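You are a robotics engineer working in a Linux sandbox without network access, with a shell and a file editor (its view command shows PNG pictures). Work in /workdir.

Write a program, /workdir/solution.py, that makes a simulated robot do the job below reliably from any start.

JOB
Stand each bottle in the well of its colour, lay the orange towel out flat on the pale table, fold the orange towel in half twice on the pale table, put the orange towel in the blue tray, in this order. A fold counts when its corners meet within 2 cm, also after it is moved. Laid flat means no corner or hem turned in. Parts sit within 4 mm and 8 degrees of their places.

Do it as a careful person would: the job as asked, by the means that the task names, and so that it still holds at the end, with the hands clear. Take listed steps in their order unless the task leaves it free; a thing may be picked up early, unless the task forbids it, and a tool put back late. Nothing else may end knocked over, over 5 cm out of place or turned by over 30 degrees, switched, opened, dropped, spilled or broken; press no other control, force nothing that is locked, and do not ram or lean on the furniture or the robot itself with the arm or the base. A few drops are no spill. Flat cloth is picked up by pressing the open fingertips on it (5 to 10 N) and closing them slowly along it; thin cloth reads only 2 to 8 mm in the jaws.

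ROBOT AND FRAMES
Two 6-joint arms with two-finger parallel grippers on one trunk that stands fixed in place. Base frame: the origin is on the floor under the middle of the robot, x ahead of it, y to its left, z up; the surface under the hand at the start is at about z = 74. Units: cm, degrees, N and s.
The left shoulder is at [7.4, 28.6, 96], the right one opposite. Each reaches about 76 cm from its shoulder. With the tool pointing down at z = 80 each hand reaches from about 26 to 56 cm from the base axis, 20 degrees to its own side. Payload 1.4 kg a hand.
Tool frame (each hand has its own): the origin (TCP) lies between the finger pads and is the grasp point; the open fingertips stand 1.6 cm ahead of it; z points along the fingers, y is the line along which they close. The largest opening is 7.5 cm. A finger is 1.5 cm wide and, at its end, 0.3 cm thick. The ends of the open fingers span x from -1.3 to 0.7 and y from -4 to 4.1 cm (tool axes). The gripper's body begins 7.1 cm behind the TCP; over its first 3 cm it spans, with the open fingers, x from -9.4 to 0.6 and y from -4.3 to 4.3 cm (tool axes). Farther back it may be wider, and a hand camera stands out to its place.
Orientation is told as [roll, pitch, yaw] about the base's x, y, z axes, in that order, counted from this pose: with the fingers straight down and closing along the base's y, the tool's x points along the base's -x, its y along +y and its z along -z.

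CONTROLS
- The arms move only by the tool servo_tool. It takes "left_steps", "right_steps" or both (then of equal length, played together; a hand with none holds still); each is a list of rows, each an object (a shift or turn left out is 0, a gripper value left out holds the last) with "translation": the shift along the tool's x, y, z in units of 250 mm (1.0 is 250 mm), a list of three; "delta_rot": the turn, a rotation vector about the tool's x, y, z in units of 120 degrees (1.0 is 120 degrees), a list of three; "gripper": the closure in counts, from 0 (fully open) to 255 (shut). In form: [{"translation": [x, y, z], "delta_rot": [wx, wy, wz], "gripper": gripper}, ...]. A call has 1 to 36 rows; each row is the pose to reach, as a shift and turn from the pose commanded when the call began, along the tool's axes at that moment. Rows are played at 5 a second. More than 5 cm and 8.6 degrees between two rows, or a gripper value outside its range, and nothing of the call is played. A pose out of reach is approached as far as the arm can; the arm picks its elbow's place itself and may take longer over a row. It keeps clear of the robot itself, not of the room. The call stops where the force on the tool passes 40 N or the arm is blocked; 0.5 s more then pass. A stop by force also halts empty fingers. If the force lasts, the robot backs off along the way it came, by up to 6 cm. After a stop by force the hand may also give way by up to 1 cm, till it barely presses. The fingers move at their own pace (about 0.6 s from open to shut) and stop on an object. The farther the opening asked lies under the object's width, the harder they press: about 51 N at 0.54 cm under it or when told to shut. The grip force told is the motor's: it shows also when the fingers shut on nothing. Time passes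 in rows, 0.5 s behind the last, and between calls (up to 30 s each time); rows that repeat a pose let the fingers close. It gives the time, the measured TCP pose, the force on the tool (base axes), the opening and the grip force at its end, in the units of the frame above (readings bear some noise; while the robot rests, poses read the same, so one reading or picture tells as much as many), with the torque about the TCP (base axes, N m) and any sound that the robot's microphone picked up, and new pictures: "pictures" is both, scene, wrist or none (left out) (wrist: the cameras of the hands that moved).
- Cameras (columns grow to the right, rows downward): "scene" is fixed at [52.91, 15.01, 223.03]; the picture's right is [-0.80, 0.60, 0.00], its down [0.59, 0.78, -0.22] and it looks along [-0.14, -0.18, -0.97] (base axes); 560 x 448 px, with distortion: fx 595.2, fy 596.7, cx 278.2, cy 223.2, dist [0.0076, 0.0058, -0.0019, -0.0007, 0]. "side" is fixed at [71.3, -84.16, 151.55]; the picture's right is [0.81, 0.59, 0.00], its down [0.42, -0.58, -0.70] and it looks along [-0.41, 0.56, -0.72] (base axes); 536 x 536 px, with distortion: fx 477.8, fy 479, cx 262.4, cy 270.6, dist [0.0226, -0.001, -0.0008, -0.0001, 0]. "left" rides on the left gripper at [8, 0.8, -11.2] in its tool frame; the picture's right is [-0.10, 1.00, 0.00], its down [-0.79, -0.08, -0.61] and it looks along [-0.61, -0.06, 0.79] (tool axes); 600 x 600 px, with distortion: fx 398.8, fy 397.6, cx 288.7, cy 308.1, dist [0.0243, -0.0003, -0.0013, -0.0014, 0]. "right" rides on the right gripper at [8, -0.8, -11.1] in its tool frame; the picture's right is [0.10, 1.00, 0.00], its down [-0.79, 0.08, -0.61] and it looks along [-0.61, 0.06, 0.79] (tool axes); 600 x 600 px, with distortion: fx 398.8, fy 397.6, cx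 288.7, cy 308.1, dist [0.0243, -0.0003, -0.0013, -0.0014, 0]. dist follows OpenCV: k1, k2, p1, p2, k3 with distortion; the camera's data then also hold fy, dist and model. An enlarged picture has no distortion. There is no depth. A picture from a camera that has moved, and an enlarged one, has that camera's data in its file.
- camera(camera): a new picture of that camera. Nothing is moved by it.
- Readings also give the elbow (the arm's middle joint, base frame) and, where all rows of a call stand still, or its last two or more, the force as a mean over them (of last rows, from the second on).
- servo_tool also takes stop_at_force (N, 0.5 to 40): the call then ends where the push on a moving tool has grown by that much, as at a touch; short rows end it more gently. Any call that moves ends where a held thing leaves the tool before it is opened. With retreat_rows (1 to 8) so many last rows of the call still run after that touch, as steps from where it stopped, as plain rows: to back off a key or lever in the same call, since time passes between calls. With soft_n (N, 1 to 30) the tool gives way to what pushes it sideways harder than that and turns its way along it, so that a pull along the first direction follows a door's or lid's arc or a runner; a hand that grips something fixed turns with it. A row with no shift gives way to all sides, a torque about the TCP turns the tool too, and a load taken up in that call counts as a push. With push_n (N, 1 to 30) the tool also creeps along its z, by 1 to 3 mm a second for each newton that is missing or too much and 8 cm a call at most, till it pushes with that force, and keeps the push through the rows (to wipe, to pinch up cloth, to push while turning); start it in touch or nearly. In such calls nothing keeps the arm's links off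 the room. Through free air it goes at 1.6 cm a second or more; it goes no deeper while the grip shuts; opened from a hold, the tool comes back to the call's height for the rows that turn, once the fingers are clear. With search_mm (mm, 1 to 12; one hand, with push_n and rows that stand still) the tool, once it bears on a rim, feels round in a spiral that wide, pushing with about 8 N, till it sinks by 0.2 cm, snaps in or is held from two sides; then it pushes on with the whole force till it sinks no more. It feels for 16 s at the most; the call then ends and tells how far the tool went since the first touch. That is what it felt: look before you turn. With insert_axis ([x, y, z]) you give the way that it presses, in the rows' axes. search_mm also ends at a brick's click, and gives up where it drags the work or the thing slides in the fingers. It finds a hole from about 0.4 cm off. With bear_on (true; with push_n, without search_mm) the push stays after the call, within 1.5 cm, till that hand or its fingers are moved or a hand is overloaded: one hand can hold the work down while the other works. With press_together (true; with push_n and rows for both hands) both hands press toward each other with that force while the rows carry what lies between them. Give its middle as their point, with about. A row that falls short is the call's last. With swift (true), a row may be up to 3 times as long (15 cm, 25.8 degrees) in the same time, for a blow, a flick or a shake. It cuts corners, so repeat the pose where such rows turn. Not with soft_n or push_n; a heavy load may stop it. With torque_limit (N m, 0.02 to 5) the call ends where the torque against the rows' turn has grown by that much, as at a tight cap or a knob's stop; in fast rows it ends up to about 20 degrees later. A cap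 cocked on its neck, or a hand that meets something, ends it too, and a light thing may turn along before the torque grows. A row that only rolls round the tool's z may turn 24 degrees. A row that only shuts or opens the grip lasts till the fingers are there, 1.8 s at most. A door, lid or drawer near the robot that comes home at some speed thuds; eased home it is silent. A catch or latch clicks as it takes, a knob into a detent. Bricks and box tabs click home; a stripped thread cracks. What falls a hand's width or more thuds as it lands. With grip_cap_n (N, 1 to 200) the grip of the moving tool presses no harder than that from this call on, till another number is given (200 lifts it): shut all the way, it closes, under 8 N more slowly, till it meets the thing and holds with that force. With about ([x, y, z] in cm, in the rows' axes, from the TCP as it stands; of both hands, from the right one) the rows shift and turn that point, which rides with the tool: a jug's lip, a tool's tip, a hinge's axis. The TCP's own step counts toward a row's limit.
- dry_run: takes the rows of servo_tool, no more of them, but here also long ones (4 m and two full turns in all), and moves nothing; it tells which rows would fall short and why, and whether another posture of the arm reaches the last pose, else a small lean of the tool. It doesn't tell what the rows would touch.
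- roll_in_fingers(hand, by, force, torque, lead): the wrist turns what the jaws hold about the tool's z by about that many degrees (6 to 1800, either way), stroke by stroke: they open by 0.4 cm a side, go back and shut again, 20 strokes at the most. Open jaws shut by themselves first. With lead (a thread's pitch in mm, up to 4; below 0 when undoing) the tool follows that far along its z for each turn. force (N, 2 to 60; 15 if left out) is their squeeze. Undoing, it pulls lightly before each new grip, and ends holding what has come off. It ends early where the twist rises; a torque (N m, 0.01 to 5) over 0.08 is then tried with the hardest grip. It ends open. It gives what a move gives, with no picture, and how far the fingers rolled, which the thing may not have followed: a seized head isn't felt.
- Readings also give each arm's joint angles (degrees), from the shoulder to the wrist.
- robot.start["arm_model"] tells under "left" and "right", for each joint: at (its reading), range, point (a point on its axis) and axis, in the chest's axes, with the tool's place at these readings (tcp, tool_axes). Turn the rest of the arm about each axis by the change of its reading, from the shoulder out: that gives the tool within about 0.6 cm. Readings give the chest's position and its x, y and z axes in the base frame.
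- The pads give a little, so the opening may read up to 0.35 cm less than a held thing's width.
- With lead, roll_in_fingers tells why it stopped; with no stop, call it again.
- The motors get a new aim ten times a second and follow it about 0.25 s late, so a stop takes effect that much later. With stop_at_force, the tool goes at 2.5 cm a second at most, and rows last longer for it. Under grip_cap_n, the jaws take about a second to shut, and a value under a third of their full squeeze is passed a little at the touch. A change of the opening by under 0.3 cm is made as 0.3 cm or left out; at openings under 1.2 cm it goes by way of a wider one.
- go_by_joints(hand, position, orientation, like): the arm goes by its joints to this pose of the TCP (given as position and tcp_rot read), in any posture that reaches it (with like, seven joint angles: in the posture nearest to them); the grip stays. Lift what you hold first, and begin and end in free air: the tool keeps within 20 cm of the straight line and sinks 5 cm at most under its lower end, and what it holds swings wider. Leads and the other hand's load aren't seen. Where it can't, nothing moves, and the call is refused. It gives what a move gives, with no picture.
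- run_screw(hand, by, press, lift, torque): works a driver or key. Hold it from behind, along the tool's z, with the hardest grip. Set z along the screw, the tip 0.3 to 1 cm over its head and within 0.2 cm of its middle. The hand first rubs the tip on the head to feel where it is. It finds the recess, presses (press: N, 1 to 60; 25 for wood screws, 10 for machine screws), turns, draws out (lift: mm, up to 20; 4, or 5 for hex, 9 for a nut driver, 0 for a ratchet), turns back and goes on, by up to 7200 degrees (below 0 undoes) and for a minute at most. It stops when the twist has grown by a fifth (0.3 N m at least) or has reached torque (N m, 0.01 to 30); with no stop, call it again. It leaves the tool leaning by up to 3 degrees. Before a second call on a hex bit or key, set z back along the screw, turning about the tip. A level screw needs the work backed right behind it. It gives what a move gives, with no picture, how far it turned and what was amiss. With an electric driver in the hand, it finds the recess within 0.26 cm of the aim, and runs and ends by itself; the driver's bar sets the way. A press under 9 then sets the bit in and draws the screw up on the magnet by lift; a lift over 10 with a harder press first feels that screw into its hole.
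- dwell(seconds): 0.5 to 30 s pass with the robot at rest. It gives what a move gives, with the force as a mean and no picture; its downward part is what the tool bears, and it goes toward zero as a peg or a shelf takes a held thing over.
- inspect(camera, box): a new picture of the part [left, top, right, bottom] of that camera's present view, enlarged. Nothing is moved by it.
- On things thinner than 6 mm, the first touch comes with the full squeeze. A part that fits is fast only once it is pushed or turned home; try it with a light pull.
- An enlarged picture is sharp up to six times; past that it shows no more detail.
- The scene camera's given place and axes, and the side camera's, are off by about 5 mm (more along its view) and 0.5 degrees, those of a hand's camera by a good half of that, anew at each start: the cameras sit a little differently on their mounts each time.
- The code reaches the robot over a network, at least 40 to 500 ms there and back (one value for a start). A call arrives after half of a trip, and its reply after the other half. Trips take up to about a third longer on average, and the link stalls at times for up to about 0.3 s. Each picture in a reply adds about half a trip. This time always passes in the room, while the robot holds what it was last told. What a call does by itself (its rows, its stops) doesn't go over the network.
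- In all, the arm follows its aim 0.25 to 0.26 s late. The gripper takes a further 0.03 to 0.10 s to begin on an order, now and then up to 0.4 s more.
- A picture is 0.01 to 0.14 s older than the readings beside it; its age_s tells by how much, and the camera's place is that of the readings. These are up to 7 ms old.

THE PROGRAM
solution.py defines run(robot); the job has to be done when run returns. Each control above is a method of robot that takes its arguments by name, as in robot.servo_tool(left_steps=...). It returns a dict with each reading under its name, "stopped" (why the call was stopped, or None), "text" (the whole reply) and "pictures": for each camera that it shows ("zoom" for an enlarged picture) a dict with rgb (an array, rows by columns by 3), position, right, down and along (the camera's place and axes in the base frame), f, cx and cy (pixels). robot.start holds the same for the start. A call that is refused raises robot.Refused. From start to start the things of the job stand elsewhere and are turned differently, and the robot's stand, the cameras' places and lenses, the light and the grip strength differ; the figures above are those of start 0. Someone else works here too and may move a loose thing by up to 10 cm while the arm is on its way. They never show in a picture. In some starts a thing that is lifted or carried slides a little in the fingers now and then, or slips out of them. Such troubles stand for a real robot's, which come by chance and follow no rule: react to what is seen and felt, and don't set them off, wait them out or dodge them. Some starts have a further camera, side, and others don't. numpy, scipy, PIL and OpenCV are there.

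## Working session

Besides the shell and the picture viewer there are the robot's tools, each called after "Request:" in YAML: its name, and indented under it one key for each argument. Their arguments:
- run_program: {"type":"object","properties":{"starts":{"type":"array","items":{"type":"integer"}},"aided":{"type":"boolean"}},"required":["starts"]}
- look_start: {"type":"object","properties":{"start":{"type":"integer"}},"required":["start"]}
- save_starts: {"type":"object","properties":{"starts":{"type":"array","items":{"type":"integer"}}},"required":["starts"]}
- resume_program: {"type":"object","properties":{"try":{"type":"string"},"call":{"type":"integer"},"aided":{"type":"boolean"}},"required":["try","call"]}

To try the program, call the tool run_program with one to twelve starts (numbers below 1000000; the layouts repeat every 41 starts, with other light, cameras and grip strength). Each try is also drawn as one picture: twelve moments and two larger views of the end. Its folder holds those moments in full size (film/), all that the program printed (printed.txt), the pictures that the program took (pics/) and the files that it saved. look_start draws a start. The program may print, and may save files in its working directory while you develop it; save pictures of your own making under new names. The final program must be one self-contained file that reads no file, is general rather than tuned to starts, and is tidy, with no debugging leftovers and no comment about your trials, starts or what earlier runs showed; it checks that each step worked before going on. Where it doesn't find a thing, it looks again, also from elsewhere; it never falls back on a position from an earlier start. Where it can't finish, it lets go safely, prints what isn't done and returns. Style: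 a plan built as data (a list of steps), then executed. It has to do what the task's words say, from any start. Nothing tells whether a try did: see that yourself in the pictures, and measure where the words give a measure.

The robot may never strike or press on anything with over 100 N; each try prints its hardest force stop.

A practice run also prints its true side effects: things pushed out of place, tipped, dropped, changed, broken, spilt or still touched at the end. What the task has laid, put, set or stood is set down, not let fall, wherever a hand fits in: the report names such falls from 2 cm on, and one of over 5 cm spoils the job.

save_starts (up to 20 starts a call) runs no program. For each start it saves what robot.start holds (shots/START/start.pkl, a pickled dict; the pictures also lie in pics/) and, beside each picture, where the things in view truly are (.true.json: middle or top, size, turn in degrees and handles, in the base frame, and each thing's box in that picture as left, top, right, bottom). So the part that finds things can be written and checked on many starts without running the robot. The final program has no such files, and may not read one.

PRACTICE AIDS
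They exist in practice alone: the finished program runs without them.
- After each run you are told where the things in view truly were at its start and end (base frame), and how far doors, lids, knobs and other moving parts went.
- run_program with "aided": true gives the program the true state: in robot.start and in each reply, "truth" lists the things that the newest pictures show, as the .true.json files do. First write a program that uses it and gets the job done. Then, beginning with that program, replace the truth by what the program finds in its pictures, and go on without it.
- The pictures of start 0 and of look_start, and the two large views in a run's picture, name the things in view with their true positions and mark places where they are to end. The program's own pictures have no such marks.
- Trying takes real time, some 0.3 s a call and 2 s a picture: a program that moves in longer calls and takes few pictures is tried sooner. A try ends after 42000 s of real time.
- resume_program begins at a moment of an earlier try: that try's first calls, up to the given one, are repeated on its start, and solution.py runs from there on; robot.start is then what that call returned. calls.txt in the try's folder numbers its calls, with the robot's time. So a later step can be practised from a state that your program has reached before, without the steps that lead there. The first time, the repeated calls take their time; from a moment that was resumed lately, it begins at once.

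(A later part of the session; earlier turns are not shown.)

```bash
cd /workdir; ls runs | cut -d_ -f1 | sort | uniq -c | tail -14 | tr '\n' ' '; echo; for b in 070 071 072 074 076; do echo $b $(grep -A1 '^FIRST_FOLD' src_bak$b/p8_towel.py | tr -d '\n'); done; for r in 070 071 072 073 074 075; do echo "== $r"; python3 dev/f12.py $r | grep 'fold the  L' | cut -c27-85; done
```

```text
     12 063       1 064       1 065      12 066      12 067      12 068      12 069      12 070      12 071      12 072       1 073       1 074      12 075      12 076 
070
071 FIRST_FOLD = Fold(1, (4.6, 6.7, 3.0), (-2.7, 2.7), [(0, 9), (-3.5, 20)], [(-18, 16), (-9, 13.5), (-3, 6.5)], (0.3, 0.3), 1.0)
072 FIRST_FOLD = Fold(1, (4.6, 6.7, 3.0), (-2.7, 2.7), [(0, 9), (-3.5, 20)], [(-18, 16), (-9, 13.5), (-3, 6.5)], (0.3, 0.3), 1.0)
074 FIRST_FOLD = Fold(1, (5.2, 6.7, 3.0), (-2.7, 2.7), [(0, 9), (-3.5, 20)], [(-18, 16), (-9, 13.5), (-3, 6.5)], (0.3, 1.4), 0.25)
076 FIRST_FOLD = Fold(1, (4.2, 6.2, 3.0), (-2.7, 2.7), [(0, 9), (-3.5, 20)], [(-18, 16), (-9, 13.5), (-3, 6.5)], (0.15, 0.55), 1.15, 0.6)
== 070
== 071
== 072
L [ 0.0  1.6  2.4] R [ 1.3  2.2  0.7] wid 29.2 28.6 sides [
L [ 0.1  1.8  1.7] R [ 1.6  2.3  1.4] wid 29.2 28.8 sides [
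L [-0.7  1.3  1.2] R [ 1.6  1.6  1.0] wid 29.0 28.8 sides [
L [-0.2  1.1  2.3] R [ 1.1  2.5  0.8] wid 29.7 28.3 sides [
L [-0.2  1.6  1.4] R [ 1.3  2.5  1.0] wid 29.5 28.6 sides [
== 073
== 074
== 075
L [ 1.6 -0.1  1.0] R [ 0.5  2.1  1.6] wid 29.2 27.1 sides [
L [-5.6  0.1  2.8] R [-5.7  1.1  2.4] wid 29.7 28.7 sides [
L [-5.1  0.6  3.7] R [-4.3  1.7  1.3] wid 29.1 27.9 sides [
L [-0.0  0.1  1.2] R [ 0.3  0.9  1.9] wid 29.5 28.7 sides [
L [-0.4 -0.4  1.8] R [ 0.9  2.5  0.7] wid 29.6 26.7 sides [
L [ 1.1  0.3  1.6] R [-0.0  1.7  0.8] wid 29.2 27.9 sides [
L [-5.5  0.8  1.9] R [-6.4  1.1  1.7] wid 29.4 29.1 sides [
L [-0.1 -0.4  1.8] R [-0.8 -0.1  1.5] wid 29.2 28.9 sides [
L [-5.8 -0.3  1.6] R [-3.0  2.0  4.4] wid 29.4 27.2 sides [
L [-5.5  0.9  1.4] R [-6.7  0.6  1.5] wid 28.9 29.2 sides [
L [ 0.4  1.0  1.8] R [-1.6  1.6  0.9] wid 29.4 28.9 sides [
L [ 0.3 -0.6  1.3] R [ 0.2  0.3  1.8] wid 29.5 28.6 sides [
```

```bash
cd /workdir; cat dev/f8.py | head -20; python3 dev/f8.py 076 | cut -c1-400
```

```text
import sys,re,os,glob,numpy as np
np.set_printoptions(precision=1,suppress=True,linewidth=220)
for d in sorted(sum((glob.glob(f'/workdir/runs/{r}_*') for r in sys.argv[1:]),[])):
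    tips={};out=[]
    for l in open(d+'/log.txt'):
        m=re.search(r'mv (.) tip \[(.*?)\]',l)
        if m: tips[m[1]]=np.array(m[2].split(),float)
        if '] caught' in l and 'TRUE' in l:
            c=np.array(re.search(r'TRUE \[(.*?)\]',l)[1].split(),float).reshape(4,3)
            hi,lo=sorted(tips,key=lambda h:-tips[h][2]);D=[np.linalg.norm(c-tips[h],axis=1) for h in (hi,lo)]
            out.append('%s%.0f(%.1f%s)'%(hi,float(l.split()[3]),D[0].min(),'D' if (D[0].argmin()-D[1].argmin())%4==2 else '-'))
        elif '] span' in l: out.append('span%.1f'%float(l.split()[4]))
        elif 'LAID' in l: out.append(l.split()[3][:5].upper())
        elif 'TOWEL area' in l and out and out[-1] in('SHAKE','DRAW_'): out[-1]+=l.split()[4].split('.')[0]
        elif 'STEP fold the towel in half 1' in l: out.append('FLAT@'+l.split()[1][:-1])
        elif 'TROUBLE' in l or 'MISHAP' in l: out.append('!')
    print(os.path.basename(d),*out)
076_start1 span25.8 SHAKE1014 DRAW_1336 FLAT@189s
076_start10 span26.6 SHAKE1123 DRAW_1342 FLAT@184s span20.9 SHAKE849 DRAW_1259 SHAKE936 DRAW_1335 ! !
076_start11 span25.5 SHAKE974 DRAW_1350 FLAT@182s span19.8 span19.5 span19.9 span19.9 span19.6 !
076_start12 span24.8 SHAKE1017 DRAW_1237 SHAKE1022 DRAW_1338 FLAT@366s span23.3 SHAKE923 DRAW_1319 SHAKE909 DRAW_1349
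076_start13 span26.4 SHAKE1042 DRAW_1348 FLAT@172s span20.8 SHAKE937 DRAW_1340 span26.2 SHAKE882 DRAW_1313 SHAKE1011 DRAW_1337
076_start2 span26.1 SHAKE1076 DRAW_1302 SHAKE962 DRAW_1322 ! ! ! span30.1 SHAKE489 span25.4 SHAKE1047 ! DRAW_1331 FLAT@536s
076_start3 ! span17.9 span16.4 span17.5 span17.4 span17.0 ! span27.0 SHAKE767
076_start4 span26.5 SHAKE1126 DRAW_1344 FLAT@175s span28.8 SHAKE532 span28.0 SHAKE380 span27.5 SHAKE371 span13.9
076_start5 span25.9 SHAKE1072 ! DRAW_1329 FLAT@251s span22.1 SHAKE650 span24.6 SHAKE1007 DRAW_1145 SHAKE873 DRAW_1325
076_start6 span27.0 SHAKE1004 DRAW_1356 FLAT@192s span21.3 SHAKE831 DRAW_1354 span31.7 span35.1
076_start7 span26.1 SHAKE1014 DRAW_1328 FLAT@190s ! span24.0 SHAKE931 DRAW_1343 !
076_start9 span27.6 SHAKE595 span24.1 SHAKE1062 DRAW_1305 ! SHAKE1026 DRAW_1356 FLAT@484s !
```

```bash
cd /workdir; for s in 2 5 9 3 4 6 10; do echo == $s; grep -E "STEP|TROUBLE|TOWEL area|\] slide|\] tip|take corners" runs/076_start$s/log.txt | sed -e 's/np.float64//g; s/array//g' | cut -c1-175 | grep -B3 -A1 TROUBLE | head -30; done
```

```text
== 2
[122 250s] TOWEL area 1322.3 at [ 44.6  -17.12] -12.3 sides [28.66 44.17 29.02 43.37] ragged 1.04 flaws [0.3, 0.4, 1.7, 1.3]
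[122 250s] STEP lay the towel out flat 5
[122 250s] take corners inf {'left': ((40.0), ([-0.06, -0.09, -0.99])), 'right': ((104.0), ([ 0.14, -0.48, -0.87]))}
[122 250s] TROUBLE the towel's corners are out of reach 
[127 254s] TOWEL area 1322.36 at [ 44.6  -17.12] -12.31 sides [28.69 44.16 29.03 43.39] ragged 1.04 flaws [0.3, 0.4, 1.7, 1.1]
--
[136 271s] TOWEL area 1231.73 at [ 46.37 -16.67] -15.86 sides [28.44 44.   28.87 37.57] ragged 2.22 flaws [0.3, 0.5, 1.3, 1.3]
[136 271s] STEP lay the towel out flat 7
[136 271s] take corners inf {'left': ((-152.0), ([-0.08, -0.07, -0.99])), 'right': ((92.0), ([ 0.04, -0.5 , -0.87]))}
[136 271s] TROUBLE the towel's corners are out of reach 
[141 276s] TOWEL area 1232.42 at [ 46.33 -16.67] -15.75 sides [28.32 43.98 28.81 37.51] ragged 2.27 flaws [0.3, 0.4, 2.0, 1.3]
[141 276s] STEP lay the towel out flat 8
[141 276s] take corners inf {'left': ((-152.0), ([-0.08, -0.07, -0.99])), 'right': ((92.0), ([ 0.04, -0.5 , -0.87]))}
[141 276s] TROUBLE the towel's corners are out of reach 
[146 280s] TOWEL area 1232.0 at [ 46.34 -16.68] -15.96 sides [28.35 44.   28.86 37.53] ragged 2.29 flaws [0.3, 0.4, 1.5, 1.7]
--
[230 475s] TOWEL area 1047.21 at [ 49.31 -21.22] -4.24 sides [29.51 33.55 29.69 35.88] ragged 0.91 flaws [0.0, 1.2, 0.3, 26.3, 0.1]
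[230 475s] STEP lay the towel out flat 11
[230 475s] take corners inf {'left': ((50.0), ([ 0.02, -0.02, -1.  ])), 'right': ((114.0), ([ 0.23, -0.45, -0.87]))}
[230 475s] TROUBLE the towel's corners are out of reach 
[235 480s] TOWEL area 1047.38 at [ 49.31 -21.23] -4.2 sides [29.46 33.56 29.68 35.89] ragged 0.91 flaws [0.0, 1.2, 0.3, 26.4, 0.2]
== 5
[79 174s] TOWEL area 1072.44 at [ 48.52 -20.92] 8.55 sides [28.66 34.01 29.45 37.36] ragged 1.75 flaws [0.9, 2.3, 1.3, 23.2, 0.1]
[79 174s] STEP lay the towel out flat 2
[79 174s] take corners inf {'left': ((-116.0), ([-0.16, -0.38, -0.91])), 'right': ((128.0), ([ 0.33, -0.38, -0.87]))}
[79 174s] TROUBLE the towel's corners are out of reach 
[84 180s] TOWEL area 1072.47 at [ 48.5 -20.9] 8.62 sides [28.65 33.99 29.44 37.3 ] ragged 1.72 flaws [0.9, 2.7, 1.0, 22.4, 0.2]
== 9
[153 372s] TOWEL area 1305.38 at [ 43.47 -16.57] 0.5 sides [27.44 45.07 29.39 43.52] ragged 1.26 flaws [1.3, 0.3, 0.4, 2.7]
[153 372s] STEP lay the towel out flat 4
[153 372s] take corners inf {'left': ((45.0), ([-0.33, -0.37, -0.87])), 'right': ((-50.0), ([-0.18,  0.25, -0.95]))}
[153 372s] TROUBLE the towel's corners are out of reach 
[158 379s] TOWEL area 1305.46 at [ 43.47 -16.57] 0.51 sides [27.43 45.07 29.4  43.57] ragged 1.26 flaws [1.7, 0.3, 0.3, 3.2]
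--
[221 522s] TOWEL area 685.24 at [ 44.64 -17.37] 1.82 sides [29.81 22.17 30.57 21.1 ] ragged 0.95 flaws [0.2, 2.3, 3.8, 0.2]
[221 522s] STEP lay the towel out flat 8
[221 522s] tip left [49.79 -6.94 76.  ] -132 2.62
[245 589s] TROUBLE no tip of the towel is in reach 
[252 600s] TOWEL area 555.7 at [ 42.57 -19.11] -50.58 sides [ 7.49 38.43 15.12 41.73] ragged 3.26 flaws [3.1, 0.5, 22.4, 79.4, 51.3, 7.2, 36.3, 4.0]
== 3
[27 34s] TOWEL area 366.84 at [ 36.99 -25.33] -41.0 sides [23.8   7.32 20.25 18.49] ragged 5.47 flaws [0.4, 5.4, 15.6, 24.1, 26.3, 92.2, 45.9, 1.1, 27.1, 8.0, 13.8]
[27 34s] STEP lay the towel out flat 1
[27 34s] tip right [ 31.9  -30.97  75.4 ] 7 0.0
[54 91s] TROUBLE the hanging towel's end is out of reach 
[62 114s] TOWEL area 354.21 at [ 49.69 -11.18] 22.7 sides [23.07 17.64 16.51 10.69] ragged 4.08 flaws [76.7, 0.7, 16.8, 0.4, 0.2]
--
[146 329s] tip right [ 32.86 -16.14  75.4 ] 47 1.47
[173 398s] tip right [ 29.76 -16.66  75.4 ] 29 2.2
[200 471s] tip right [ 31.08 -17.82  75.4 ] 30 1.47
[207 486s] TROUBLE no short edge of the towel came to hand 
[213 499s] TOWEL area 531.41 at [ 47.63 -17.1 ] -7.18 sides [23.02 24.47 21.42 20.93] ragged 3.95 flaws [0.5, 0.5, 5.0, 7.6, 0.1, 6.9]
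== 4
== 6
== 10
[244 541s] TOWEL area 370.74 at [ 48.19 -10.1 ] -1.19 sides [21.93 15.39 22.07 13.76] ragged 4.67 flaws [4.9, 0.5, 0.2, 1.6, 1.4]
[244 541s] STEP lay the towel out flat 7
[244 541s] tip right [ 50.46 -15.4   77.2 ] 133 0.41
[249 553s] TROUBLE the right hand holds no cloth 
[256 562s] TOWEL area 365.17 at [48.06 -9.85] -1.61 sides [21.83 15.27 21.54 13.59] ragged 4.63 flaws [5.8, 0.7, 0.2, 1.1, 1.4]
[256 562s] STEP lay the towel out flat 8
[256 562s] tip right [ 49.53 -14.66  77.2 ] 132 0.23
[261 574s] TROUBLE the right hand holds no cloth 
[268 582s] TOWEL area 361.2 at [48.02 -9.77] -2.08 sides [21.73 15.26 21.32 13.6 ] ragged 4.63 flaws [5.8, 0.9, 0.3, 1.1, 1.6]
```

```bash
cd /workdir; sed -n '/^\[244 541s\] STEP/,/TROUBLE/p' runs/076_start10/log.txt | cut -c1-200; echo; grep -A7 -E 'tip (left|right) \[.*77\.2\]' runs/076_start7/log.txt | cut -c1-200 | head -9; echo; sed -n '/^\[216 483s\]/,/^\[244/p' runs/076_start10/log.txt | grep -E "layers|dragged|far edge|take corn|MEAS" | cut -c1-200; python3 dev/s2.py 4 380 076_start10:225:256
```

```text
[244 541s] STEP lay the towel out flat 7
[244 541s] tip right [ 50.46 -15.4   77.2 ] 133 0.41
[245 546s]    mv r tip [ 52.04 -16.98  89.06] err [-0.5   0.18  0.1 ] 0.43 F [ 1.6  0.  -0.6] w 5.45   ['stops so far: 1, the hardest at 42 N']
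[246 547s]    mv r tip [ 52.51 -17.06  82.3 ] err [-0.04  0.09  0.17] 0.16 F [1.  0.6 1.2] w 5.45   ['stops so far: 1, the hardest at 42 N']
[247 548s]    mv r tip [ 52.4  -17.13  77.19] err [-0.15  0.02  0.06] 0.13 F [-1.8 -0.5  1.1] w 5.45   ['stops so far: 1, the hardest at 42 N']
[248 552s]    mv r tip [ 51.39 -15.77  74.86] err [ 0.64 -0.56 -2.14] 2.28 F [-0.1 -2.4  7.5] w 0.0 {'push_n': 6, 'insert_axis': [0.2076267550713758, -0.05233595624294383, 0.9768070834421029]}  ['stop
[248 552s] dragged [array([ 1.07, -0.39, -2.41])]
[249 553s]    mv r tip [ 50.61 -15.2   77.93] err [-0.73  0.54 -0.44] 0.26 F [-4.  -1.2  0.2] w 0.0   ['stops so far: 1, the hardest at 42 N']
[249 553s] TROUBLE the right hand holds no cloth 


[216 483s] MEASURED 1 [-0.39  0.67] [ 0.3  -1.45] 1.48
[225 506s] take corners 1.77 {'left': (np.float64(-91.0), array([ 0.11, -0.21, -0.97])), 'right': (np.float64(-89.0), array([ 0.11,  0.5 , -0.86]))}
[233 524s] dragged [array([-0.25, -0.44, -0.47]), array([-0.21,  0.56, -0.65])]
[234 525s] layers [0.96, 0.7] [array([ 4.6 , -2.42,  1.24]), array([4.59, 2.07, 1.43])]
[236 527s] far edge [55.62 -9.78 74.  ] [0.06 0.03 0.  ] 3.12
[244 541s] MEASURED 2 [-0.39  0.67] [0.06 0.67] [-0.24  0.06] 0.78
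6
```

View /workdir/viz/a.jpg

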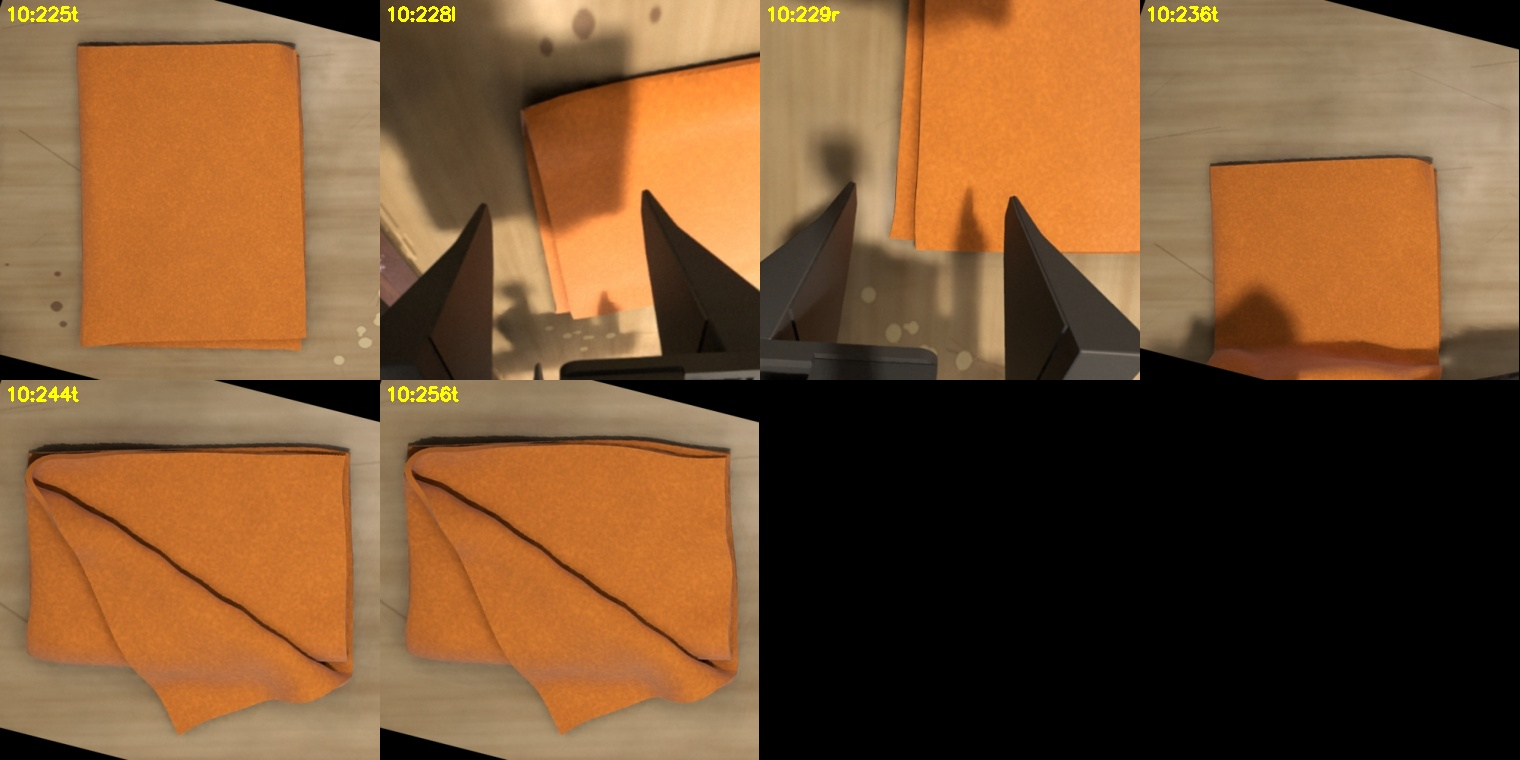

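```bash
cd /workdir; for b in 060 061 062 063 066 068 069 070 071 072 074 076; do echo $b $(grep -h -A1 '^SECOND_FOLD' src_bak$b/p8_towel.py | tr -d '\n' | tr -s ' '); done; python3 - <<'E'
import glob,re,os
for d in sorted(glob.glob('/workdir/runs/0[4-7]*')):
    if not os.path.exists(d+'/log.txt'): continue
    L=open(d+'/log.txt').read().split('\n');step='';tc='';mv=[]
    for i,l in enumerate(L):
        if 'STEP' in l: step=l
        if 'take corners' in l: tc=l
        if 'push_n' in l and ' mv r' in l: mv=l
        if '] layers' in l and 'again' in step:
            z=re.findall(r'array\(\[(.*?)\]\)',tc);nx=[x for x in L[i:] if 'TOWEL area' in x]
            print(os.path.basename(d),[round(float(q.split(',')[1]),2) for q in z],re.search(r'layers (\[.*?\])',l)[1],re.search(r'tip \[(.*?)\]',mv)[1] if mv else '',nx[0].split('ragged')[1][:5] if nx else '')
E
```

```text
060 SECOND_FOLD = Fold(DOUBLE, [(6, 6, -1), (10, 8.5, -0.4)], [(-8, 10.5, 0), (-3, 8.5, 0.6), (0, 4.5, 1)], (15.5, 15.5), (0.3, 0.0), 0.0, 0.0)
061 SECOND_FOLD = Fold(DOUBLE, [(6, 6, -1), (10, 8.5, -0.4)], [(-8, 10.5, 0), (-3, 8.5, 0.6), (0, 4.5, 1)], (15.5, 15.5), (0.3, 0.0), 0.0, 0.0)
062 SECOND_FOLD = Fold(DOUBLE, [(6, 6, -1), (10, 8.5, -0.4)], [(-8, 10.5, 0), (-3, 8.5, 0.6), (0, 4.5, 1)], (15.5, 15.5), (0.3, 0.0), 0.0, 0.0)
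063 SECOND_FOLD = Fold(2, 14.4, 2.6, 7.4, [(8, 0), (14.5, 20)], [ (12, 4, [(31, 14, 56)]), (5, 0, [(30, 11, 56), (23, 7, 56)]), (8, 0, [(17, 2.8, 42)])])
066
068
069
070
071 SECOND_FOLD = Fold(2, (4.6, 6.7, 6.5), (-2.8, 2.5), [(2, 6), (6, 8.5)], [(-10, 10.5), (-5, 8.5), (-2, 4.5)], (0.2, 0.4), -0.35)
072 SECOND_FOLD = Fold(2, (4.6, 6.7, 6.5), (-2.8, 2.5), [(2, 6), (6, 8.5)], [(-10, 10.5), (-5, 8.5), (-2, 4.5)], (0.2, 0.4), -0.35)
074 SECOND_FOLD = Fold(2, (4.6, 6.7, 6.5), (-2.4, 2.0), [(2, 6), (6, 8.5)], [(-10, 10.5), (-5, 8.5), (-2, 4.5)], (0.2, 0.4), -0.35)
076 SECOND_FOLD = Fold(2, (4.6, 6.7, 6.5), (-2.4, 2.0), [(2, 6), (6, 8.5)], [(-10, 10.5), (-5, 8.5), (-2, 4.5)], (0.05, -0.2), 0.3, -0.3)
066_start1 [-0.21, 0.5] [0.87, 0.82]  30.35 -22.15  74.56  0.62
066_start11 [-0.2, 0.5] [0.84, 0.75]  31.23 -22.99  74.72  0.6 
066_start13 [-0.49, 0.41] [0.72, 0.36]  30.89 -20.23  75.3   0.85
066_start13 [-0.49, 0.41] [0.72, 0.39]  31.03 -20.52  75.33  0.61
066_start13 [-0.49, 0.41] [0.69, 0.45]  30.22 -18.67  74.7   0.92
066_start16 [-0.3, 0.5] [0.85, 1.1]  30.75 -21.45  74.71  1.06
066_start2 [-0.5, 0.4] [0.47, 0.81]  32.44 -22.54  74.97  1.07
066_start3 [-0.31, 0.5] [0.8, 0.82]  31.54 -22.81  74.45  0.82
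066_start4 [-0.31, 0.5] [0.83, 1.21]  30.59 -19.63  74.53  0.59
066_start5 [-0.39, 0.42] [0.84, 0.76]  31.7  -25.96  74.48  1.09
066_start8 [-0.31, 0.5] [0.83, 0.78]  30.7  -24.67  74.6   0.62
066_start9 [-0.31, 0.5] [0.77, 1.06]  30.94 -25.23  74.71  0.58
067_start1 [-0.31, 0.5] [0.81, 0.6]  31.1  -22.28  74.78  0.95
067_start10 [-0.3, 0.5] [0.81, 0.81]  30.6  -19.51  74.52  0.62
067_start11 [-0.31, 0.5] [0.87, 0.81]  30.91 -21.91  74.66  1.8 
067_start13 [-0.5, 0.41] [0.9, 0.63]  27.89 -19.23  74.73  4.08
067_start2 [-0.5, 0.4] [0.53, 0.78]  31.34 -22.54  74.6   0.86
067_start3 [-0.21, 0.49] [0.87, 0.78]  30.42 -22.32  74.34  1.13
067_start4 [-0.31, 0.5] [0.8, 0.59]  30.5  -19.29  74.52  0.6 
067_start5 [-0.49, 0.41] [0.8, 0.8]  32.36 -25.73  74.66  0.63
067_start7 [-0.31, 0.5] [0.86, 0.71]  30.58 -20.18  74.56  0.6 
067_start9 [-0.31, 0.5] [0.7, 0.79]  30.87 -25.24  74.75  0.94
068_start1 [-0.4, 0.5] [0.9, 0.62]  31.26 -22.03  74.62  0.97
068_start11 [-0.31, 0.5] [0.96, 0.32]  30.92 -22.24  74.7   2.52
068_start2 [-0.59, 0.3] [0.75, 0.92]  33.22 -23.42  74.63  0.81
068_start3 [-0.41, 0.4] [0.78, 0.41]  30.98 -23.38  74.47  0.91
068_start4 [-0.31, 0.5] [0.61, 0.8]  30.66 -19.28  74.53  2.14
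068_start5 [-0.48, 0.42] [0.84, 0.32]  32.38 -26.41  74.63  0.45
068_start6 [-0.32, 0.49] [0.82, 0.4]  31.54 -14.56  75.1   2.81
068_start7 [-0.3, 0.5] [0.8, 0.77]  30.48 -20.19  74.64  1.41
068_start9 [-0.31, 0.5] [0.79, 0.35]  31.29 -25.3   75.54  1.13
069_start1 [-0.2, 0.5] [0.88, 0.61]  30.9  -21.65  74.67  0.92
069_start10 [-0.2, 0.5] [0.64, 0.81]  30.37 -19.8   74.44  1.6 
069_start11 [-0.21, 0.5] [0.84, 0.78]  31.38 -21.47  74.68  1.04
069_start12 [-0.41, 0.4] [0.85, 0.23]  31.04 -20.57  74.64  0.83
069_start12 [-0.41, 0.4] [0.45, 0.76]  31.03 -20.23  74.5   1.62
069_start13 [-0.66, 0.31] [0.84, 0.84]  31.56 -19.09  74.6   1.03
069_start2 [-0.59, 0.3] [0.85, 0.92]  32.26 -23.73  74.65  0.96
069_start3 [-0.31, 0.5] [0.56, 1.04]  31.11 -23.11  74.38  1.64
069_start4 [-0.31, 0.5] [0.82, 0.83]  30.63 -19.58  74.54  0.87
069_start5 [-0.58, 0.32] [0.68, 0.68]  32.07 -25.87  74.54  1.99
069_start6 [-0.21, 0.5] [0.9, 0.92]  32.25 -14.73  75.06  0.93
069_start7 [-0.2, 0.5] [0.74, 0.74]  31.   -20.31  74.7   1.69
069_start9 [-0.21, 0.5] [0.48, 0.64]  31.59 -25.23  75.24  1.86
070_start1 [-0.32, 0.48] [0.79, 0.68]  30.98 -20.83  74.69  0.86
070_start13 [-0.51, 0.39] [0.75, 0.66]  27.31 -18.96  74.74  2.04
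071_start1 [-0.2, 0.5] [0.81, 0.79]  30.71 -22.02  74.52  0.56
071_start10 [-0.2, 0.5] [0.84, 0.72]  30.92 -17.42  74.45  1.68
071_start11 [-0.2, 0.59] [0.75, 0.64]  31.68 -22.27  75.09  1.31
071_start4 [-0.2, 0.5] [0.83, 0.61]  30.44 -20.09  74.53  0.64
071_start6 [-0.11, 0.58] [1.0, 0.72]  31.07 -14.91  75.06  0.49
071_start7 [-0.2, 0.51] [0.78, 0.96]  31.46 -12.69  74.63  1.62
072_start10 [-0.21, 0.59] [0.78, 0.7]  26.5  -15.03  74.65  1.15
072_start11 [-0.21, 0.58] [0.75, 0.67]  28.45 -17.68  75.62  1.05
072_start13 [-0.11, 0.49] [0.93, 0.78]  30.49 -16.37  74.71  1.01
072_start3 [-0.51, 0.39] [0.88, 0.61]  29.67 -20.01  74.32  0.86
072_start6 [-0.12, 0.58] [0.72, 0.58]  26.82 -12.27  75.12  0.48
075_start1 [-0.11, 0.5] [1.01, 0.72]  29.8  -18.54  74.52  0.57
075_start10 [-0.11, 0.5] [1.22, 0.55]  30.17 -16.05  74.25  1.47
075_start11 [-0.22, 0.49] [0.7, 0.78]  29.73 -18.74  74.61  1.75
075_start12 [-0.11, 0.49] [0.5, 0.65]  30.69 -17.88  74.65  1.01
075_start13 [-0.21, 0.5] [0.63, 0.69]  29.63 -16.61  74.73  0.46
075_start3 [-0.42, 0.39] [0.87, 0.71]  26.74 -20.65  74.37  0.7 
075_start4 [-0.11, 0.5] [0.68, 0.42]  30.06 -17.41  74.36  1.42
075_start5 [-0.11, 0.5] [0.48, 0.84]  29.61 -20.1   74.66  1.03
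075_start6 [-0.21, 0.49] [0.86, 0.78]  30.84 -12.97  74.96  2.76
075_start6 [-0.11, 0.49] [1.16, 0.68]  30.44 -14.24  74.65  1.37
075_start9 [-0.21, 0.49] [0.73, 0.77]  29.68 -21.89  74.68  0.81
076_start1 [-0.21, 0.5] [0.75, 0.82]  29.58 -19.65  74.63  0.52
076_start10 [-0.21, 0.5] [0.96, 0.7]  26.73 -18.37  74.55  4.67
076_start7 [-0.21, 0.5] [0.62, 0.4]  29.22 -18.4   74.64  0.99
076_start7 [-0.2, 0.5] [0.61, 0.68]  29.81 -18.35  74.57  0.64
076_start7 [-0.21, 0.5] [0.73, 0.4]  30.19 -17.52  74.61  1.17
076_start7 [-0.21, 0.5] [0.74, 0.66]  30.57 -17.69  74.58  0.62
```

```bash
cd /workdir; grep -h VARIANT runs/06[6-9]*/log.txt runs/07*/log.txt | cut -c1-160 | sort | uniq -c | head -20; for b in 066 068 069 070; do grep -h -E -A2 '^(SECOND_FOLD|DOUBLE|TUNE)' src_bak$b/p[78]*.py | grep -E 'SECOND|DOUBLE|TUNE' | cut -c1-220; done; cat src/var.py dev/mkvar.py src/all.py; cat src/p2_reach.py
```

```text
      4 [0 0s] VARIANT (70, 70)
      4 [0 0s] VARIANT (80, 70)
      4 [0 0s] VARIANT (85, 80)
      6 [0 0s] VARIANT {'bite': 2.0, 'high': 12, 'aside': -0.5, 'pinch1': (3.6, 5.8, 3.0)}
      6 [0 0s] VARIANT {'bite': 2.0, 'high': 12, 'aside': -0.5, 'pinch1': (4.6, 6.7, 3.0)}
      1 [0 0s] VARIANT {'ease': 1, 'stretch': 0.3, 'bite': 2.0, 'high': 12, 'aside': -0.5}
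      1 [0 0s] VARIANT {'ease': 1, 'stretch': 0.9, 'bite': 2.0, 'high': 12, 'aside': -0.5}
      1 [0 0s] VARIANT {'ease': 1, 'stretch': 0.9, 'bite': 2.0, 'high': 12, 'aside': -3.5}
      1 [0 0s] VARIANT {'ease': 1, 'stretch': 1.4, 'bite': 2.0, 'high': 15, 'aside': -0.5}
      2 [0 0s] VARIANT {'ease': 2, 'stretch': 0.3, 'bite': 2.0, 'high': 12, 'aside': -3.5}
      1 [0 0s] VARIANT {'ease': 2, 'stretch': 0.9, 'bite': 2.0, 'high': 15, 'aside': -0.5}
      1 [0 0s] VARIANT {'ease': 2, 'stretch': 1.4, 'bite': 2.0, 'high': 12, 'aside': -0.5}
      1 [0 0s] VARIANT {'ease': 3, 'stretch': 0.3, 'bite': 2.0, 'high': 15, 'aside': -0.5}
      1 [0 0s] VARIANT {'ease': 3, 'stretch': 0.9, 'bite': 2.0, 'high': 12, 'aside': -0.5}
      1 [0 0s] VARIANT {'ease': 3, 'stretch': 1.4, 'bite': 2.0, 'high': 12, 'aside': -3.5}
      1 [0 0s] VARIANT {'ease': 3, 'stretch': 1.4, 'bite': 2.0, 'high': 15, 'aside': -0.5}
      4 [0 0s] VARIANT {'ease': [(56, 4, 2.5)], 'stretch': 0.6, 'bite': 2.0, 'high': 12, 'aside': 0}
      4 [0 0s] VARIANT {'ease': [(60, 1.5, 0)], 'stretch': 0.6, 'bite': 2.0, 'high': 12, 'aside': 0}
      4 [0 0s] VARIANT {'ease': [(60, 2.0, 2.5)], 'stretch': 0.6, 'bite': 2.0, 'high': 12, 'aside': 0}
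      4 [0 0s] VARIANT {'leans': (0, -15, 15), 'stretch': 0.6, 'bite': 2.0, 'high': 12, 'aside': 0}
TUNE = dict(ease=1, stretch=0.3, bite=2.0, high=12, aside=-0.5)
TUNE = dict(leans=(-30, 15, 0), stretch=0.6, bite=2.0, high=12, aside=0)
TUNE = dict(ease=[(60, 1.5, 0)], stretch=0.6, bite=2.0, high=12, aside=0)

VAR={(26.2, 7.4, 99.5): {'pinch1': (4.6, 6.7, 3.0)}, (29.1, 41.7, 97.2): {'pinch1': (4.6, 6.7, 3.0)}, (27.2, 3.2, 97.4): {'pinch1': (4.6, 6.7, 3.0)}, (28.9, 42.1, 97.3): {'pinch1': (4.6, 6.7, 3.0)}, (28.7, 42.7, 97.2): {'pinch1': (4.6, 6.7, 3.0)}, (28.4, 42.7, 97.2): {'pinch1': (4.6, 6.7, 3.0)}, (26.9, 4.8, 100.1): {'pinch1': (3.6, 5.8, 3.0)}, (28.4, 42.8, 101.0): {'pinch1': (3.6, 5.8, 3.0)}, (27.4, 0.1, 97.3): {'pinch1': (3.6, 5.8, 3.0)}, (25.4, 47.2, 97.5): {'pinch1': (3.6, 5.8, 3.0)}, (28.6, 42.4, 97.2): {'pinch1': (3.6, 5.8, 3.0)}, (31.1, 12.1, 97.4): {'pinch1': (3.6, 5.8, 3.0)}}
_run3=run
def run(robot):
    TUNE.update(min(VAR.items(),key=lambda kv:norm(np.array(kv[0])-robot.start['left_position']))[1]);dbg('VARIANT',TUNE)
    for n,k in (('FIRST_FOLD','1'),('SECOND_FOLD','2')): globals()[n]=globals()[n]._replace(**{a[:-1]:v for a,v in TUNE.items() if a[-1]==k})
    _run3(robot)
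#!/usr/bin/env python3
# mkvar.py 'python list of (starts, dict)' -> src/var.py
import sys,pickle
V={}
for starts,d in eval(sys.argv[1]):
    for s in starts:
        st=pickle.load(open(f'/workdir/shots/{s}/start.pkl','rb'))
        V.setdefault(tuple(round(float(v),1) for v in st['left_position']),{}).update(d)
open('/workdir/src/var.py','w').write('''
VAR=%r
_run3=run
def run(robot):
    TUNE.update(min(VAR.items(),key=lambda kv:norm(np.array(kv[0])-robot.start['left_position']))[1]);dbg('VARIANT',TUNE)
    for n,k in (('FIRST_FOLD','1'),('SECOND_FOLD','2')): globals()[n]=globals()[n]._replace(**{a[:-1]:v for a,v in TUNE.items() if a[-1]==k})
    _run3(robot)
'''%V);print(len(V))
CAP=800
# ---------------------------------------------------------------- reaching past things

# berth is the further room that a hand's bulk leaves, as its shape is known less well than the fingers'.
Box = namedtuple("Box", "pose half rounding berth", defaults=[0.0])


def ball(centre, radius):
    return Box(Pose(centre, np.eye(3)), np.zeros(3), radius)


def box_distance(box, points):
    over = np.abs(local(box.pose, points)) - box.half
    return norm(np.maximum(over, 0)) + np.minimum(over.max(-1), 0) - box.rounding


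# The plate that bears the arms, the mast between them, and the unseen corner behind the left one.
OWN_BODY = [Box(frame([0, 0, 82.5], 0), np.array([16.7, 60, 3.7]), 0),
            Box(frame([-6, 0, 125], 0), np.array([4, 3, 40]), 2),
            Box(frame([-20, 46, 120], 0), np.array([20, 6, 30]), 0)]
ARM_RADIUS = 4.6
# Distance from the fingertip, and the finger's breadth and thickness there.
FINGER_SHAPE = [(0.15, 1.5, 0.3), (1, 1.9, 0.45), (2, 2.4, 0.7), (3, 3.5, 1), (4, 4.8, 1.4),
                (5.5, 7, 2.2)]
# Balls (x, y, z, radius) for the gripper's body, its motor, the wrist and the camera.
HAND_BULK = ([(x, y, -7.4, 1.5) for x in (-0.8, -4.4, -8) for y in (-3.1, 0, 3.1)]
             + [(-4.4, 0, -11.5, 3.3), (*WRIST, 3.5), (4, 0, -11.5, 1.5), (8.9, 0, -12.3, 2.3)])
# A few large balls for the room that the hands leave each other.
HAND_ROOM = [(0, 0, -1, 3.5), (-4.8, 0, -7.5, 8.3), (*WRIST, 4), (8.9, 0, -12.3, 4.2)]


def hand_balls(opening=None):
    """Balls that stand for a hand; without an opening, for shut fingers and only coarsely."""
    if opening is None:
        return [(0, 0, 0.6, 1), (-1, 0, -3, 2.2)] + HAND_BULK
    return [(0.7 - thick / 2 - share * (broad - thick), side * (opening + thick) / 2,
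             FINGERTIP[2] - back, thick / 2) for back, broad, thick in FINGER_SHAPE
            for share in (0, 0.5, 1) for side in (-1, 1)] + HAND_BULK


def arm_balls(hand, poses, balls):
    """Centres and radii of a hand's balls in these poses, and of seven more for the forearm."""
    balls = np.array(balls, float)
    elbow, end, motor, _ = skeleton(hand, inverse(hand, poses))
    centres = poses.p[..., None, :] + balls[:, :3] @ np.swapaxes(poses.R, -1, -2)
    return (np.concatenate([centres, motor[..., None, :], np.linspace(end, elbow, 6, axis=-2)], -2),
            np.r_[balls[:, 3], [3.8] * 7])


def clearance(hand, poses, obstacles, opening=None, other=None):
    """For each pose, the least gap to the table, the obstacles, the robot and the other hand."""
    centres, radii = arm_balls(hand, poses, hand_balls(opening))
    bulk = np.arange(len(radii), 0, -1) <= 7 + len(HAND_BULK)
    gaps = [box_distance(box, centres) - radii - box.berth * bulk for box in OWN_BODY + obstacles]
    gaps.append((centres[..., 2] - TABLE_Z - radii)[..., bulk])
    near = centres[..., :-7, :] - shoulder(hand)
    for link in (centres[..., -1:, :] - shoulder(hand), -10 * UP):
        share = np.clip((near * link).sum(-1) / (link * link).sum(-1), 0, 1)
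        gaps.append(norm(near - share[..., None] * link) - ARM_RADIUS - radii[:-7])
    if other is not None:
        centres, radii = arm_balls(hand, poses, HAND_ROOM)
        others, sizes = arm_balls(opposite(hand), other, HAND_ROOM)
        gaps.append((norm(centres[..., None, :] - others) - sizes).min(-1) - radii)
    return np.min([gap.min(-1) for gap in gaps], axis=0)


def opposite(hand):
    return "right" if hand == "left" else "left"


def tightness(gap):
    return np.where(gap > 0.15, 5 * np.clip(1 - gap / 2.5, 0, 1) ** 2, np.inf)


def awkwardness(rig, hand, poses, obstacles, opening=None, other=None):
    """A cost for each pose that rises near obstacles and the joints' ends, to infinity."""
    slack = rig.arms[hand].slack(poses)
    cost = np.where(slack > 1.5, 4 * np.clip(1 - slack / 14, 0, 1) ** 2, np.inf)
    fit = np.isfinite(cost)
    if fit.any():
        cost[fit] += tightness(clearance(hand, chosen(poses, fit), obstacles, opening, other))
    return cost


def swing(hand, a, b, count):
    """Waypoints from pose a to pose b, with all joints turning evenly."""
    return [forward(hand, q)
            for q in np.linspace(inverse(hand, a), inverse(hand, b), count + 1)[1:]]


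def route(rig, hand, goal, obstacles):
    """Six waypoints that take a raised hand to a raised goal, clear of the obstacles."""
    arm = rig.arms[hand]
    straight = arm.between(arm.aim, goal, np.arange(1, 7) / 6)
    ends = inverse(hand, stacked([arm.aim, goal]))
    ways = [swing(hand, arm.aim, goal, 6), [chosen(straight, k) for k in range(6)]]
    for facing in (-20 * HANDS[hand], ends[:, 0].mean()):
        ahead = forward(hand, [facing, 12, 96, 62, 0, ends[:, 5].mean()])
        ways.append(swing(hand, arm.aim, ahead, 3) + swing(hand, ahead, goal, 3))

    def risk(way):
        poses = stacked([pose for a, b in zip([arm.aim] + way, way) for pose in swing(hand, a, b, 2)])
        room = np.minimum(clearance(hand, poses, obstacles, arm.opening),
                          3 + poses.p[:, 2] - min(arm.aim.p[2], goal.p[2], TRAVEL_Z + 3))
        return round(np.sum(np.maximum(1.5 - room, 0) ** 3))

    return min(ways, key=risk)


def approach(rig, goals, obstacles, **options):
    """Take raised hands to raised goals: together, or else one after the other, or else back again."""
    def ways(hands):
        return {hand: route(rig, hand, goals[hand], obstacles) for hand in hands}

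    def astray(hand):
        return norm(rig.arms[hand].pose.p - goals[hand].p) > 2

    starts = {hand: rig.arms[hand].aim for hand in goals}
    stopped = rig.move(ways(goals), **options)
    if stopped == OUT_OF_REACH:
        for hand in (*goals, *goals):
            stopped = rig.move(ways([hand]), **options)
    for hand in filter(astray, goals):
        stopped = stopped or rig.move({hand: [goals[hand]]}, **options)
    if stopped or any(map(astray, goals)):
        for hand, start in starts.items():
            rig.move({hand: route(rig, hand, start, obstacles)})
        raise Trouble(stopped or "the arms are in each other's way")


def descend(rig, hand, goal, tolerance):
    """Ease a hand straight down to its goal."""
    above = rig.arms[hand].pose.p[2] - goal.p[2]
    if above > 2:
        rig.go(hand, *(shifted(goal, z * UP) for z in (0.6 * above, 1.2, 0)))
    rig.settle(hand, goal, tolerance)


def raise_hands(rig, obstacles, hands=tuple(HANDS)):
    """Draw low hands up to the height at which they pass over everything."""
    ways = {}
    for hand in hands:
        arm = rig.arms[hand]
        rise = TRAVEL_Z - placed(arm.aim, FINGERTIP)[2]
        if rise > 1:
            shift = at_height(combinations((-6, -3, 0, 3, 6), (-6, -3, 0, 3, 6)).T, rise)
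            turns = np.tile(arm.aim.R, (len(shift), 1, 1))
            cost = norm(shift[:, :2]) + sum(np.minimum(awkwardness(
                rig, hand, Pose(arm.aim.p + share * shift, turns), obstacles, arm.opening), 30)
                for share in (0.3, 0.6, 1))
            ways[hand] = [shifted(arm.aim, shift[cost.argmin()])]
    if ways and rig.move(ways):
        for hand, way in ways.items():
            rig.move({hand: way})


# Joint angles that hold an arm over the robot's own plate, or folded back behind it.
RESTING = {
    "left": [(-60, -3, 103, 70, 0, 0), (-85, -3, 103, 70, 0, 0), (-6, -55, 135, -60, 0, 0)],
    "right": [(-50, -3, 103, 70, 0, 0), (-90, -3, 103, 70, 0, 0), (-115, -3, 103, 70, 0, 0)],
}


def make_way(rig, hand, obstacles):
    """Rest a raised hand on its own side, unless it is there already."""
    if HANDS[hand] * rig.arms[hand].pose.p[1] < 25:
        rest = max(RESTING[hand], key=lambda q: -abs(q[0] - 40 * HANDS[hand]))
        approach(rig, {hand: forward(hand, rest)}, obstacles)


def hidden_by(hand, pose, eye, points):
    """Which points an arm in this pose hides from the eye."""
    centres, radii = arm_balls(hand, pose, hand_balls())
    centres = np.vstack([centres, np.linspace(centres[-1], shoulder(hand), 6)]) - eye
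    widths = np.arcsin(np.minimum((np.r_[radii, [ARM_RADIUS] * 6] + 1.5) / norm(centres), 1))
    return (unit(points - eye) @ unit(centres).T > np.cos(widths)).any(-1)


def behind_arms(rig, points):
    return np.any([hidden_by(hand, arm.pose, rig.scene.pose.p, points)
                   for hand, arm in rig.arms.items()], axis=0)


def clear_view(rig, points, obstacles, hands=tuple(HANDS)):
    """Rest those arms that hide any of these points from the scene camera; they must be raised."""
    ways = {}
    for hand in hands:
        now = inverse(hand, rig.arms[hand].aim)
        best = min([now] + RESTING[hand], key=lambda q: 1e-4 * np.abs(now - q).max()
                   + hidden_by(hand, forward(hand, q), rig.scene.pose.p, points).mean())
        if best is not now:
            ways[hand] = route(rig, hand, forward(hand, best), obstacles)
    if ways:
        rig.travel(ways)
```

```bash
cd /workdir; for b in 071 072 074 076; do grep -h '^TUNE' src_bak$b/p8_towel.py; done; for r in 071 072 073 074 075; do python3 dev/f12.py $r | grep -B1 -E '^.{16,17}put the t' | grep -v '^--' | cut -c5-135; echo; done
```

```text
TUNE = dict(bite=2.0, high=12, aside=-0.5)
TUNE = dict(bite=2.0, high=12, aside=-0.5)
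TUNE = dict(depth=5.6, aside=-3.0, splay=0, opening=7.4, tilt=15, first=12, dabs=())
TUNE = dict(depth=5.6, aside=-3.0, splay=0, opening=7.4, tilt=15, first=12, dabs=())

[415 825s]  fold the  [ 0.3  1.9  1.0] [ 1.6  1.2  1.2] [-0.5  0.8  2.7]  12 1.9 34 2.1 23 1.5 14 0.9 |2.0 1.4 sides [ 21.6  14.7  
[431 858s]  put the t [-0.1  3.7  0.5] [ 1.4  3.0  0.8] [-0.9  1.4  2.6]  12 3.7 34 2.8 23 1.7 14 1.7 |3.3 2.4 sides [ 14.1  20.4  
[268 499s]  fold the  [ 0.3  1.8  0.4] [ 0.1  2.4  0.9] [-1.4  1.6  1.8]  12 1.8 34 1.7 23 0.6 14 2.1 |2.4 1.7 sides [ 22.1  15.4  
[286 535s]  put the t [-0.7  3.7  0.1] [-0.4  4.2  0.6] [-1.3  2.9  1.5]  12 3.7 34 1.6 23 0.6 14 3.2 |4.2 0.9 sides [ 14.6  20.9  
[453 852s]  fold the  [-0.9  1.2 -0.1] [-0.9  1.6  0.8] [-2.1  0.6  1.8]  12 1.5 34 1.5 23 0.4 14 2.2 |1.9 1.3 sides [ 22.0  15.3  
[471 884s]  put the t [-0.7  1.2  0.1] [-0.4  1.6  1.0] [-0.6 -1.3  1.9]  12 1.4 34 2.8 23 0.4 14 1.4 |1.6 2.5 sides [ 13.6  20.9  
[497 1000s] fold the  [ 0.2  1.2  0.9] [ 0.4  0.2  1.2] [ 0.1 -0.3  2.8]  12 1.2 34 0.6 23 1.0 14 0.3 |0.4 1.5 sides [ 22.2  14.9  
[513 1033s] put the t [-0.5  2.7  0.9] [-0.3  0.1  1.1] [-0.6 -1.8  2.7]  12 2.7 34 1.9 23 2.6 14 1.9 |0.4 4.5 sides [ 13.8  21.1  
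[268 461s]  fold the  [-0.1  2.1  0.3] [-0.1  0.1  1.4] [-1.7  0.1  2.2]  12 2.1 34 1.6 23 2.0 14 1.7 |0.1 2.5 sides [ 22.6  15.8  
[284 491s]  put the t [-1.2  3.6  0.0] [-0.1  0.3  1.3] [-0.9  0.1  2.3]  12 3.8 34 0.8 23 3.5 14 0.9 |0.3 3.5 sides [ 13.3  20.9  



[338 638s]  fold the  [ 1.3  0.3  0.7] [ 0.1  0.2  1.2] [-0.7 -2.1  3.2]  12 1.3 34 2.5 23 1.2 14 2.2 |0.2 3.1 sides [ 22.0  14.6  
[357 677s]  put the t [ 0.9  0.5  0.6] [ 1.0 -0.1  1.2] [ 1.0 -1.6  1.8]  12 1.1 34 1.5 23 0.6 14 1.9 |1.0 2.1 sides [ 14.0  21.9  
[270 482s]  fold the  [-6.1  0.7  1.2] [-11.3  -8.2   1.1] [-1.0 -0.4  1.5]  12 6.2 34 12.9 23 10.3 14 1.1 |13.9 5.2 sides [ 21.8  
[289 520s]  put the t [-6.6  1.2  1.2] [-12.1  -8.1   1.1] [-0.4 -0.3  0.7]  12 6.7 34 14.1 23 10.7 14 0.5 |14.6 6.4 sides [ 12.7  
[217 386s]  fold the  [-7.0  1.9  0.9] [-6.8  0.4  2.0] [-0.6 -1.6  1.5]  12 7.2 34 6.5 23 1.5 14 1.7 |6.8 7.2 sides [ 22.4  13.5  
[236 423s]  put the t [-7.2  2.3  0.6] [-6.9  0.9  1.9] [ 0.4 -0.9  1.8]  12 7.5 34 7.6 23 1.4 14 1.0 |7.0 8.2 sides [ 12.3  22.6  
[340 678s]  fold the  [ 0.1  0.1  0.6] [-1.4  0.7  2.3] [-1.9 -1.1  2.3]  12 0.1 34 1.8 23 1.6 14 2.2 |1.5 2.3 sides [ 22.5  14.4  
[360 720s]  put the t [-0.0 -0.2  0.6] [-1.5  1.2  2.1] [-1.0 -0.9  2.1]  12 0.2 34 2.1 23 2.1 14 1.4 |1.9 1.2 sides [ 15.7  21.8  
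[369 737s]  put the t [-0.0 -0.2  0.6] [-1.5  1.1  2.1] [-1.1 -0.9  2.1]  12 0.2 34 2.1 23 2.0 14 1.5 |1.8 1.3 sides [ 16.0  22.2  
[303 518s]  fold the  [-0.3 -0.1  0.6] [ 0.5  1.2  1.2] [-0.9  0.7  1.9]  12 0.3 34 1.5 23 1.5 14 1.2 |1.3 1.0 sides [ 22.3  14.4  
[322 554s]  put the t [-1.3  0.1  0.6] [-0.2  1.1  1.0] [-0.6  0.9  1.7]  12 1.3 34 0.4 23 1.5 14 1.1 |1.1 1.1 sides [ 12.9  21.4  
[280 529s]  fold the  [ 1.0  0.4  0.7] [ 0.9  1.7  1.4] [ 0.5 -0.6  2.0]  12 1.0 34 2.3 23 1.3 14 0.7 |1.9 1.1 sides [ 22.1  15.8  
[299 567s]  put the t [ 13.9   2.9   0.2] [ 14.0   4.1   0.3] [ 14.0   1.5   1.5]  12 14.2 34 2.7 23 1.2 14 14.1 |14.6 1.5 sides [ 
[281 464s]  fold the  [-5.8  1.2  1.1] [ -8.8 -10.9   2.4] [-0.8 -0.8  1.7]  12 5.9 34 12.9 23 12.5 14 1.1 |14.0 5.4 sides [ 21.9  
[298 500s]  put the t [-7.1  1.3  1.3] [ -8.7 -11.9   2.1] [-0.4 -1.6  0.8]  12 7.2 34 13.2 23 13.3 14 1.7 |14.7 7.3 sides [ 13.0  
[345 670s]  fold the  [-0.1 -0.4  0.5] [-1.5  0.3  2.0] [-0.8 -2.3  1.5]  12 0.4 34 2.6 23 1.6 14 2.4 |1.6 2.0 sides [ 22.2  14.4  
[364 711s]  put the t [ 0.0  0.1  0.6] [-0.8  1.0  1.6] [ 1.3 -2.5  2.2]  12 0.1 34 4.1 23 1.2 14 2.8 |1.3 2.9 sides [ 15.0  20.0  
[373 728s]  put the t [ 0.1  0.1  0.6] [-0.7  1.0  1.6] [ 1.3 -2.6  2.0]  12 0.1 34 4.1 23 1.2 14 2.9 |1.2 3.0 sides [ 15.3  20.9  
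[507 962s]  fold the  [-5.8  1.5  0.8] [-11.3  -6.7   0.7] [-0.1 -1.9  1.3]  12 6.0 34 12.2 23 9.8 14 1.9 |13.1 6.7 sides [ 22.7  1
[526 998s]  put the t [-5.9  1.6  0.6] [-11.7  -7.5   1.7] [ 0.5 -2.1  0.9]  12 6.1 34 13.3 23 10.8 14 2.2 |13.9 7.4 sides [ 12.9  
[535 1015s] put the t [-5.9  1.6  0.6] [-11.6  -7.4   1.7] [ 0.5 -2.1  0.9]  12 6.1 34 13.2 23 10.7 14 2.2 |13.8 7.4 sides [ 13.0  
[301 588s]  fold the  [ 0.2 -0.3  0.5] [-0.0  0.4  1.6] [-0.4 -1.6  2.2]  12 0.4 34 2.0 23 0.7 14 1.6 |0.4 1.4 sides [ 22.6  15.1  
[317 624s]  put the t [ 0.2 -0.6  0.6] [ 0.2  0.2  1.1] [ 0.5 -2.2  2.1]  12 0.6 34 2.4 23 0.8 14 2.3 |0.2 1.7 sides [ 15.2  21.9  
```

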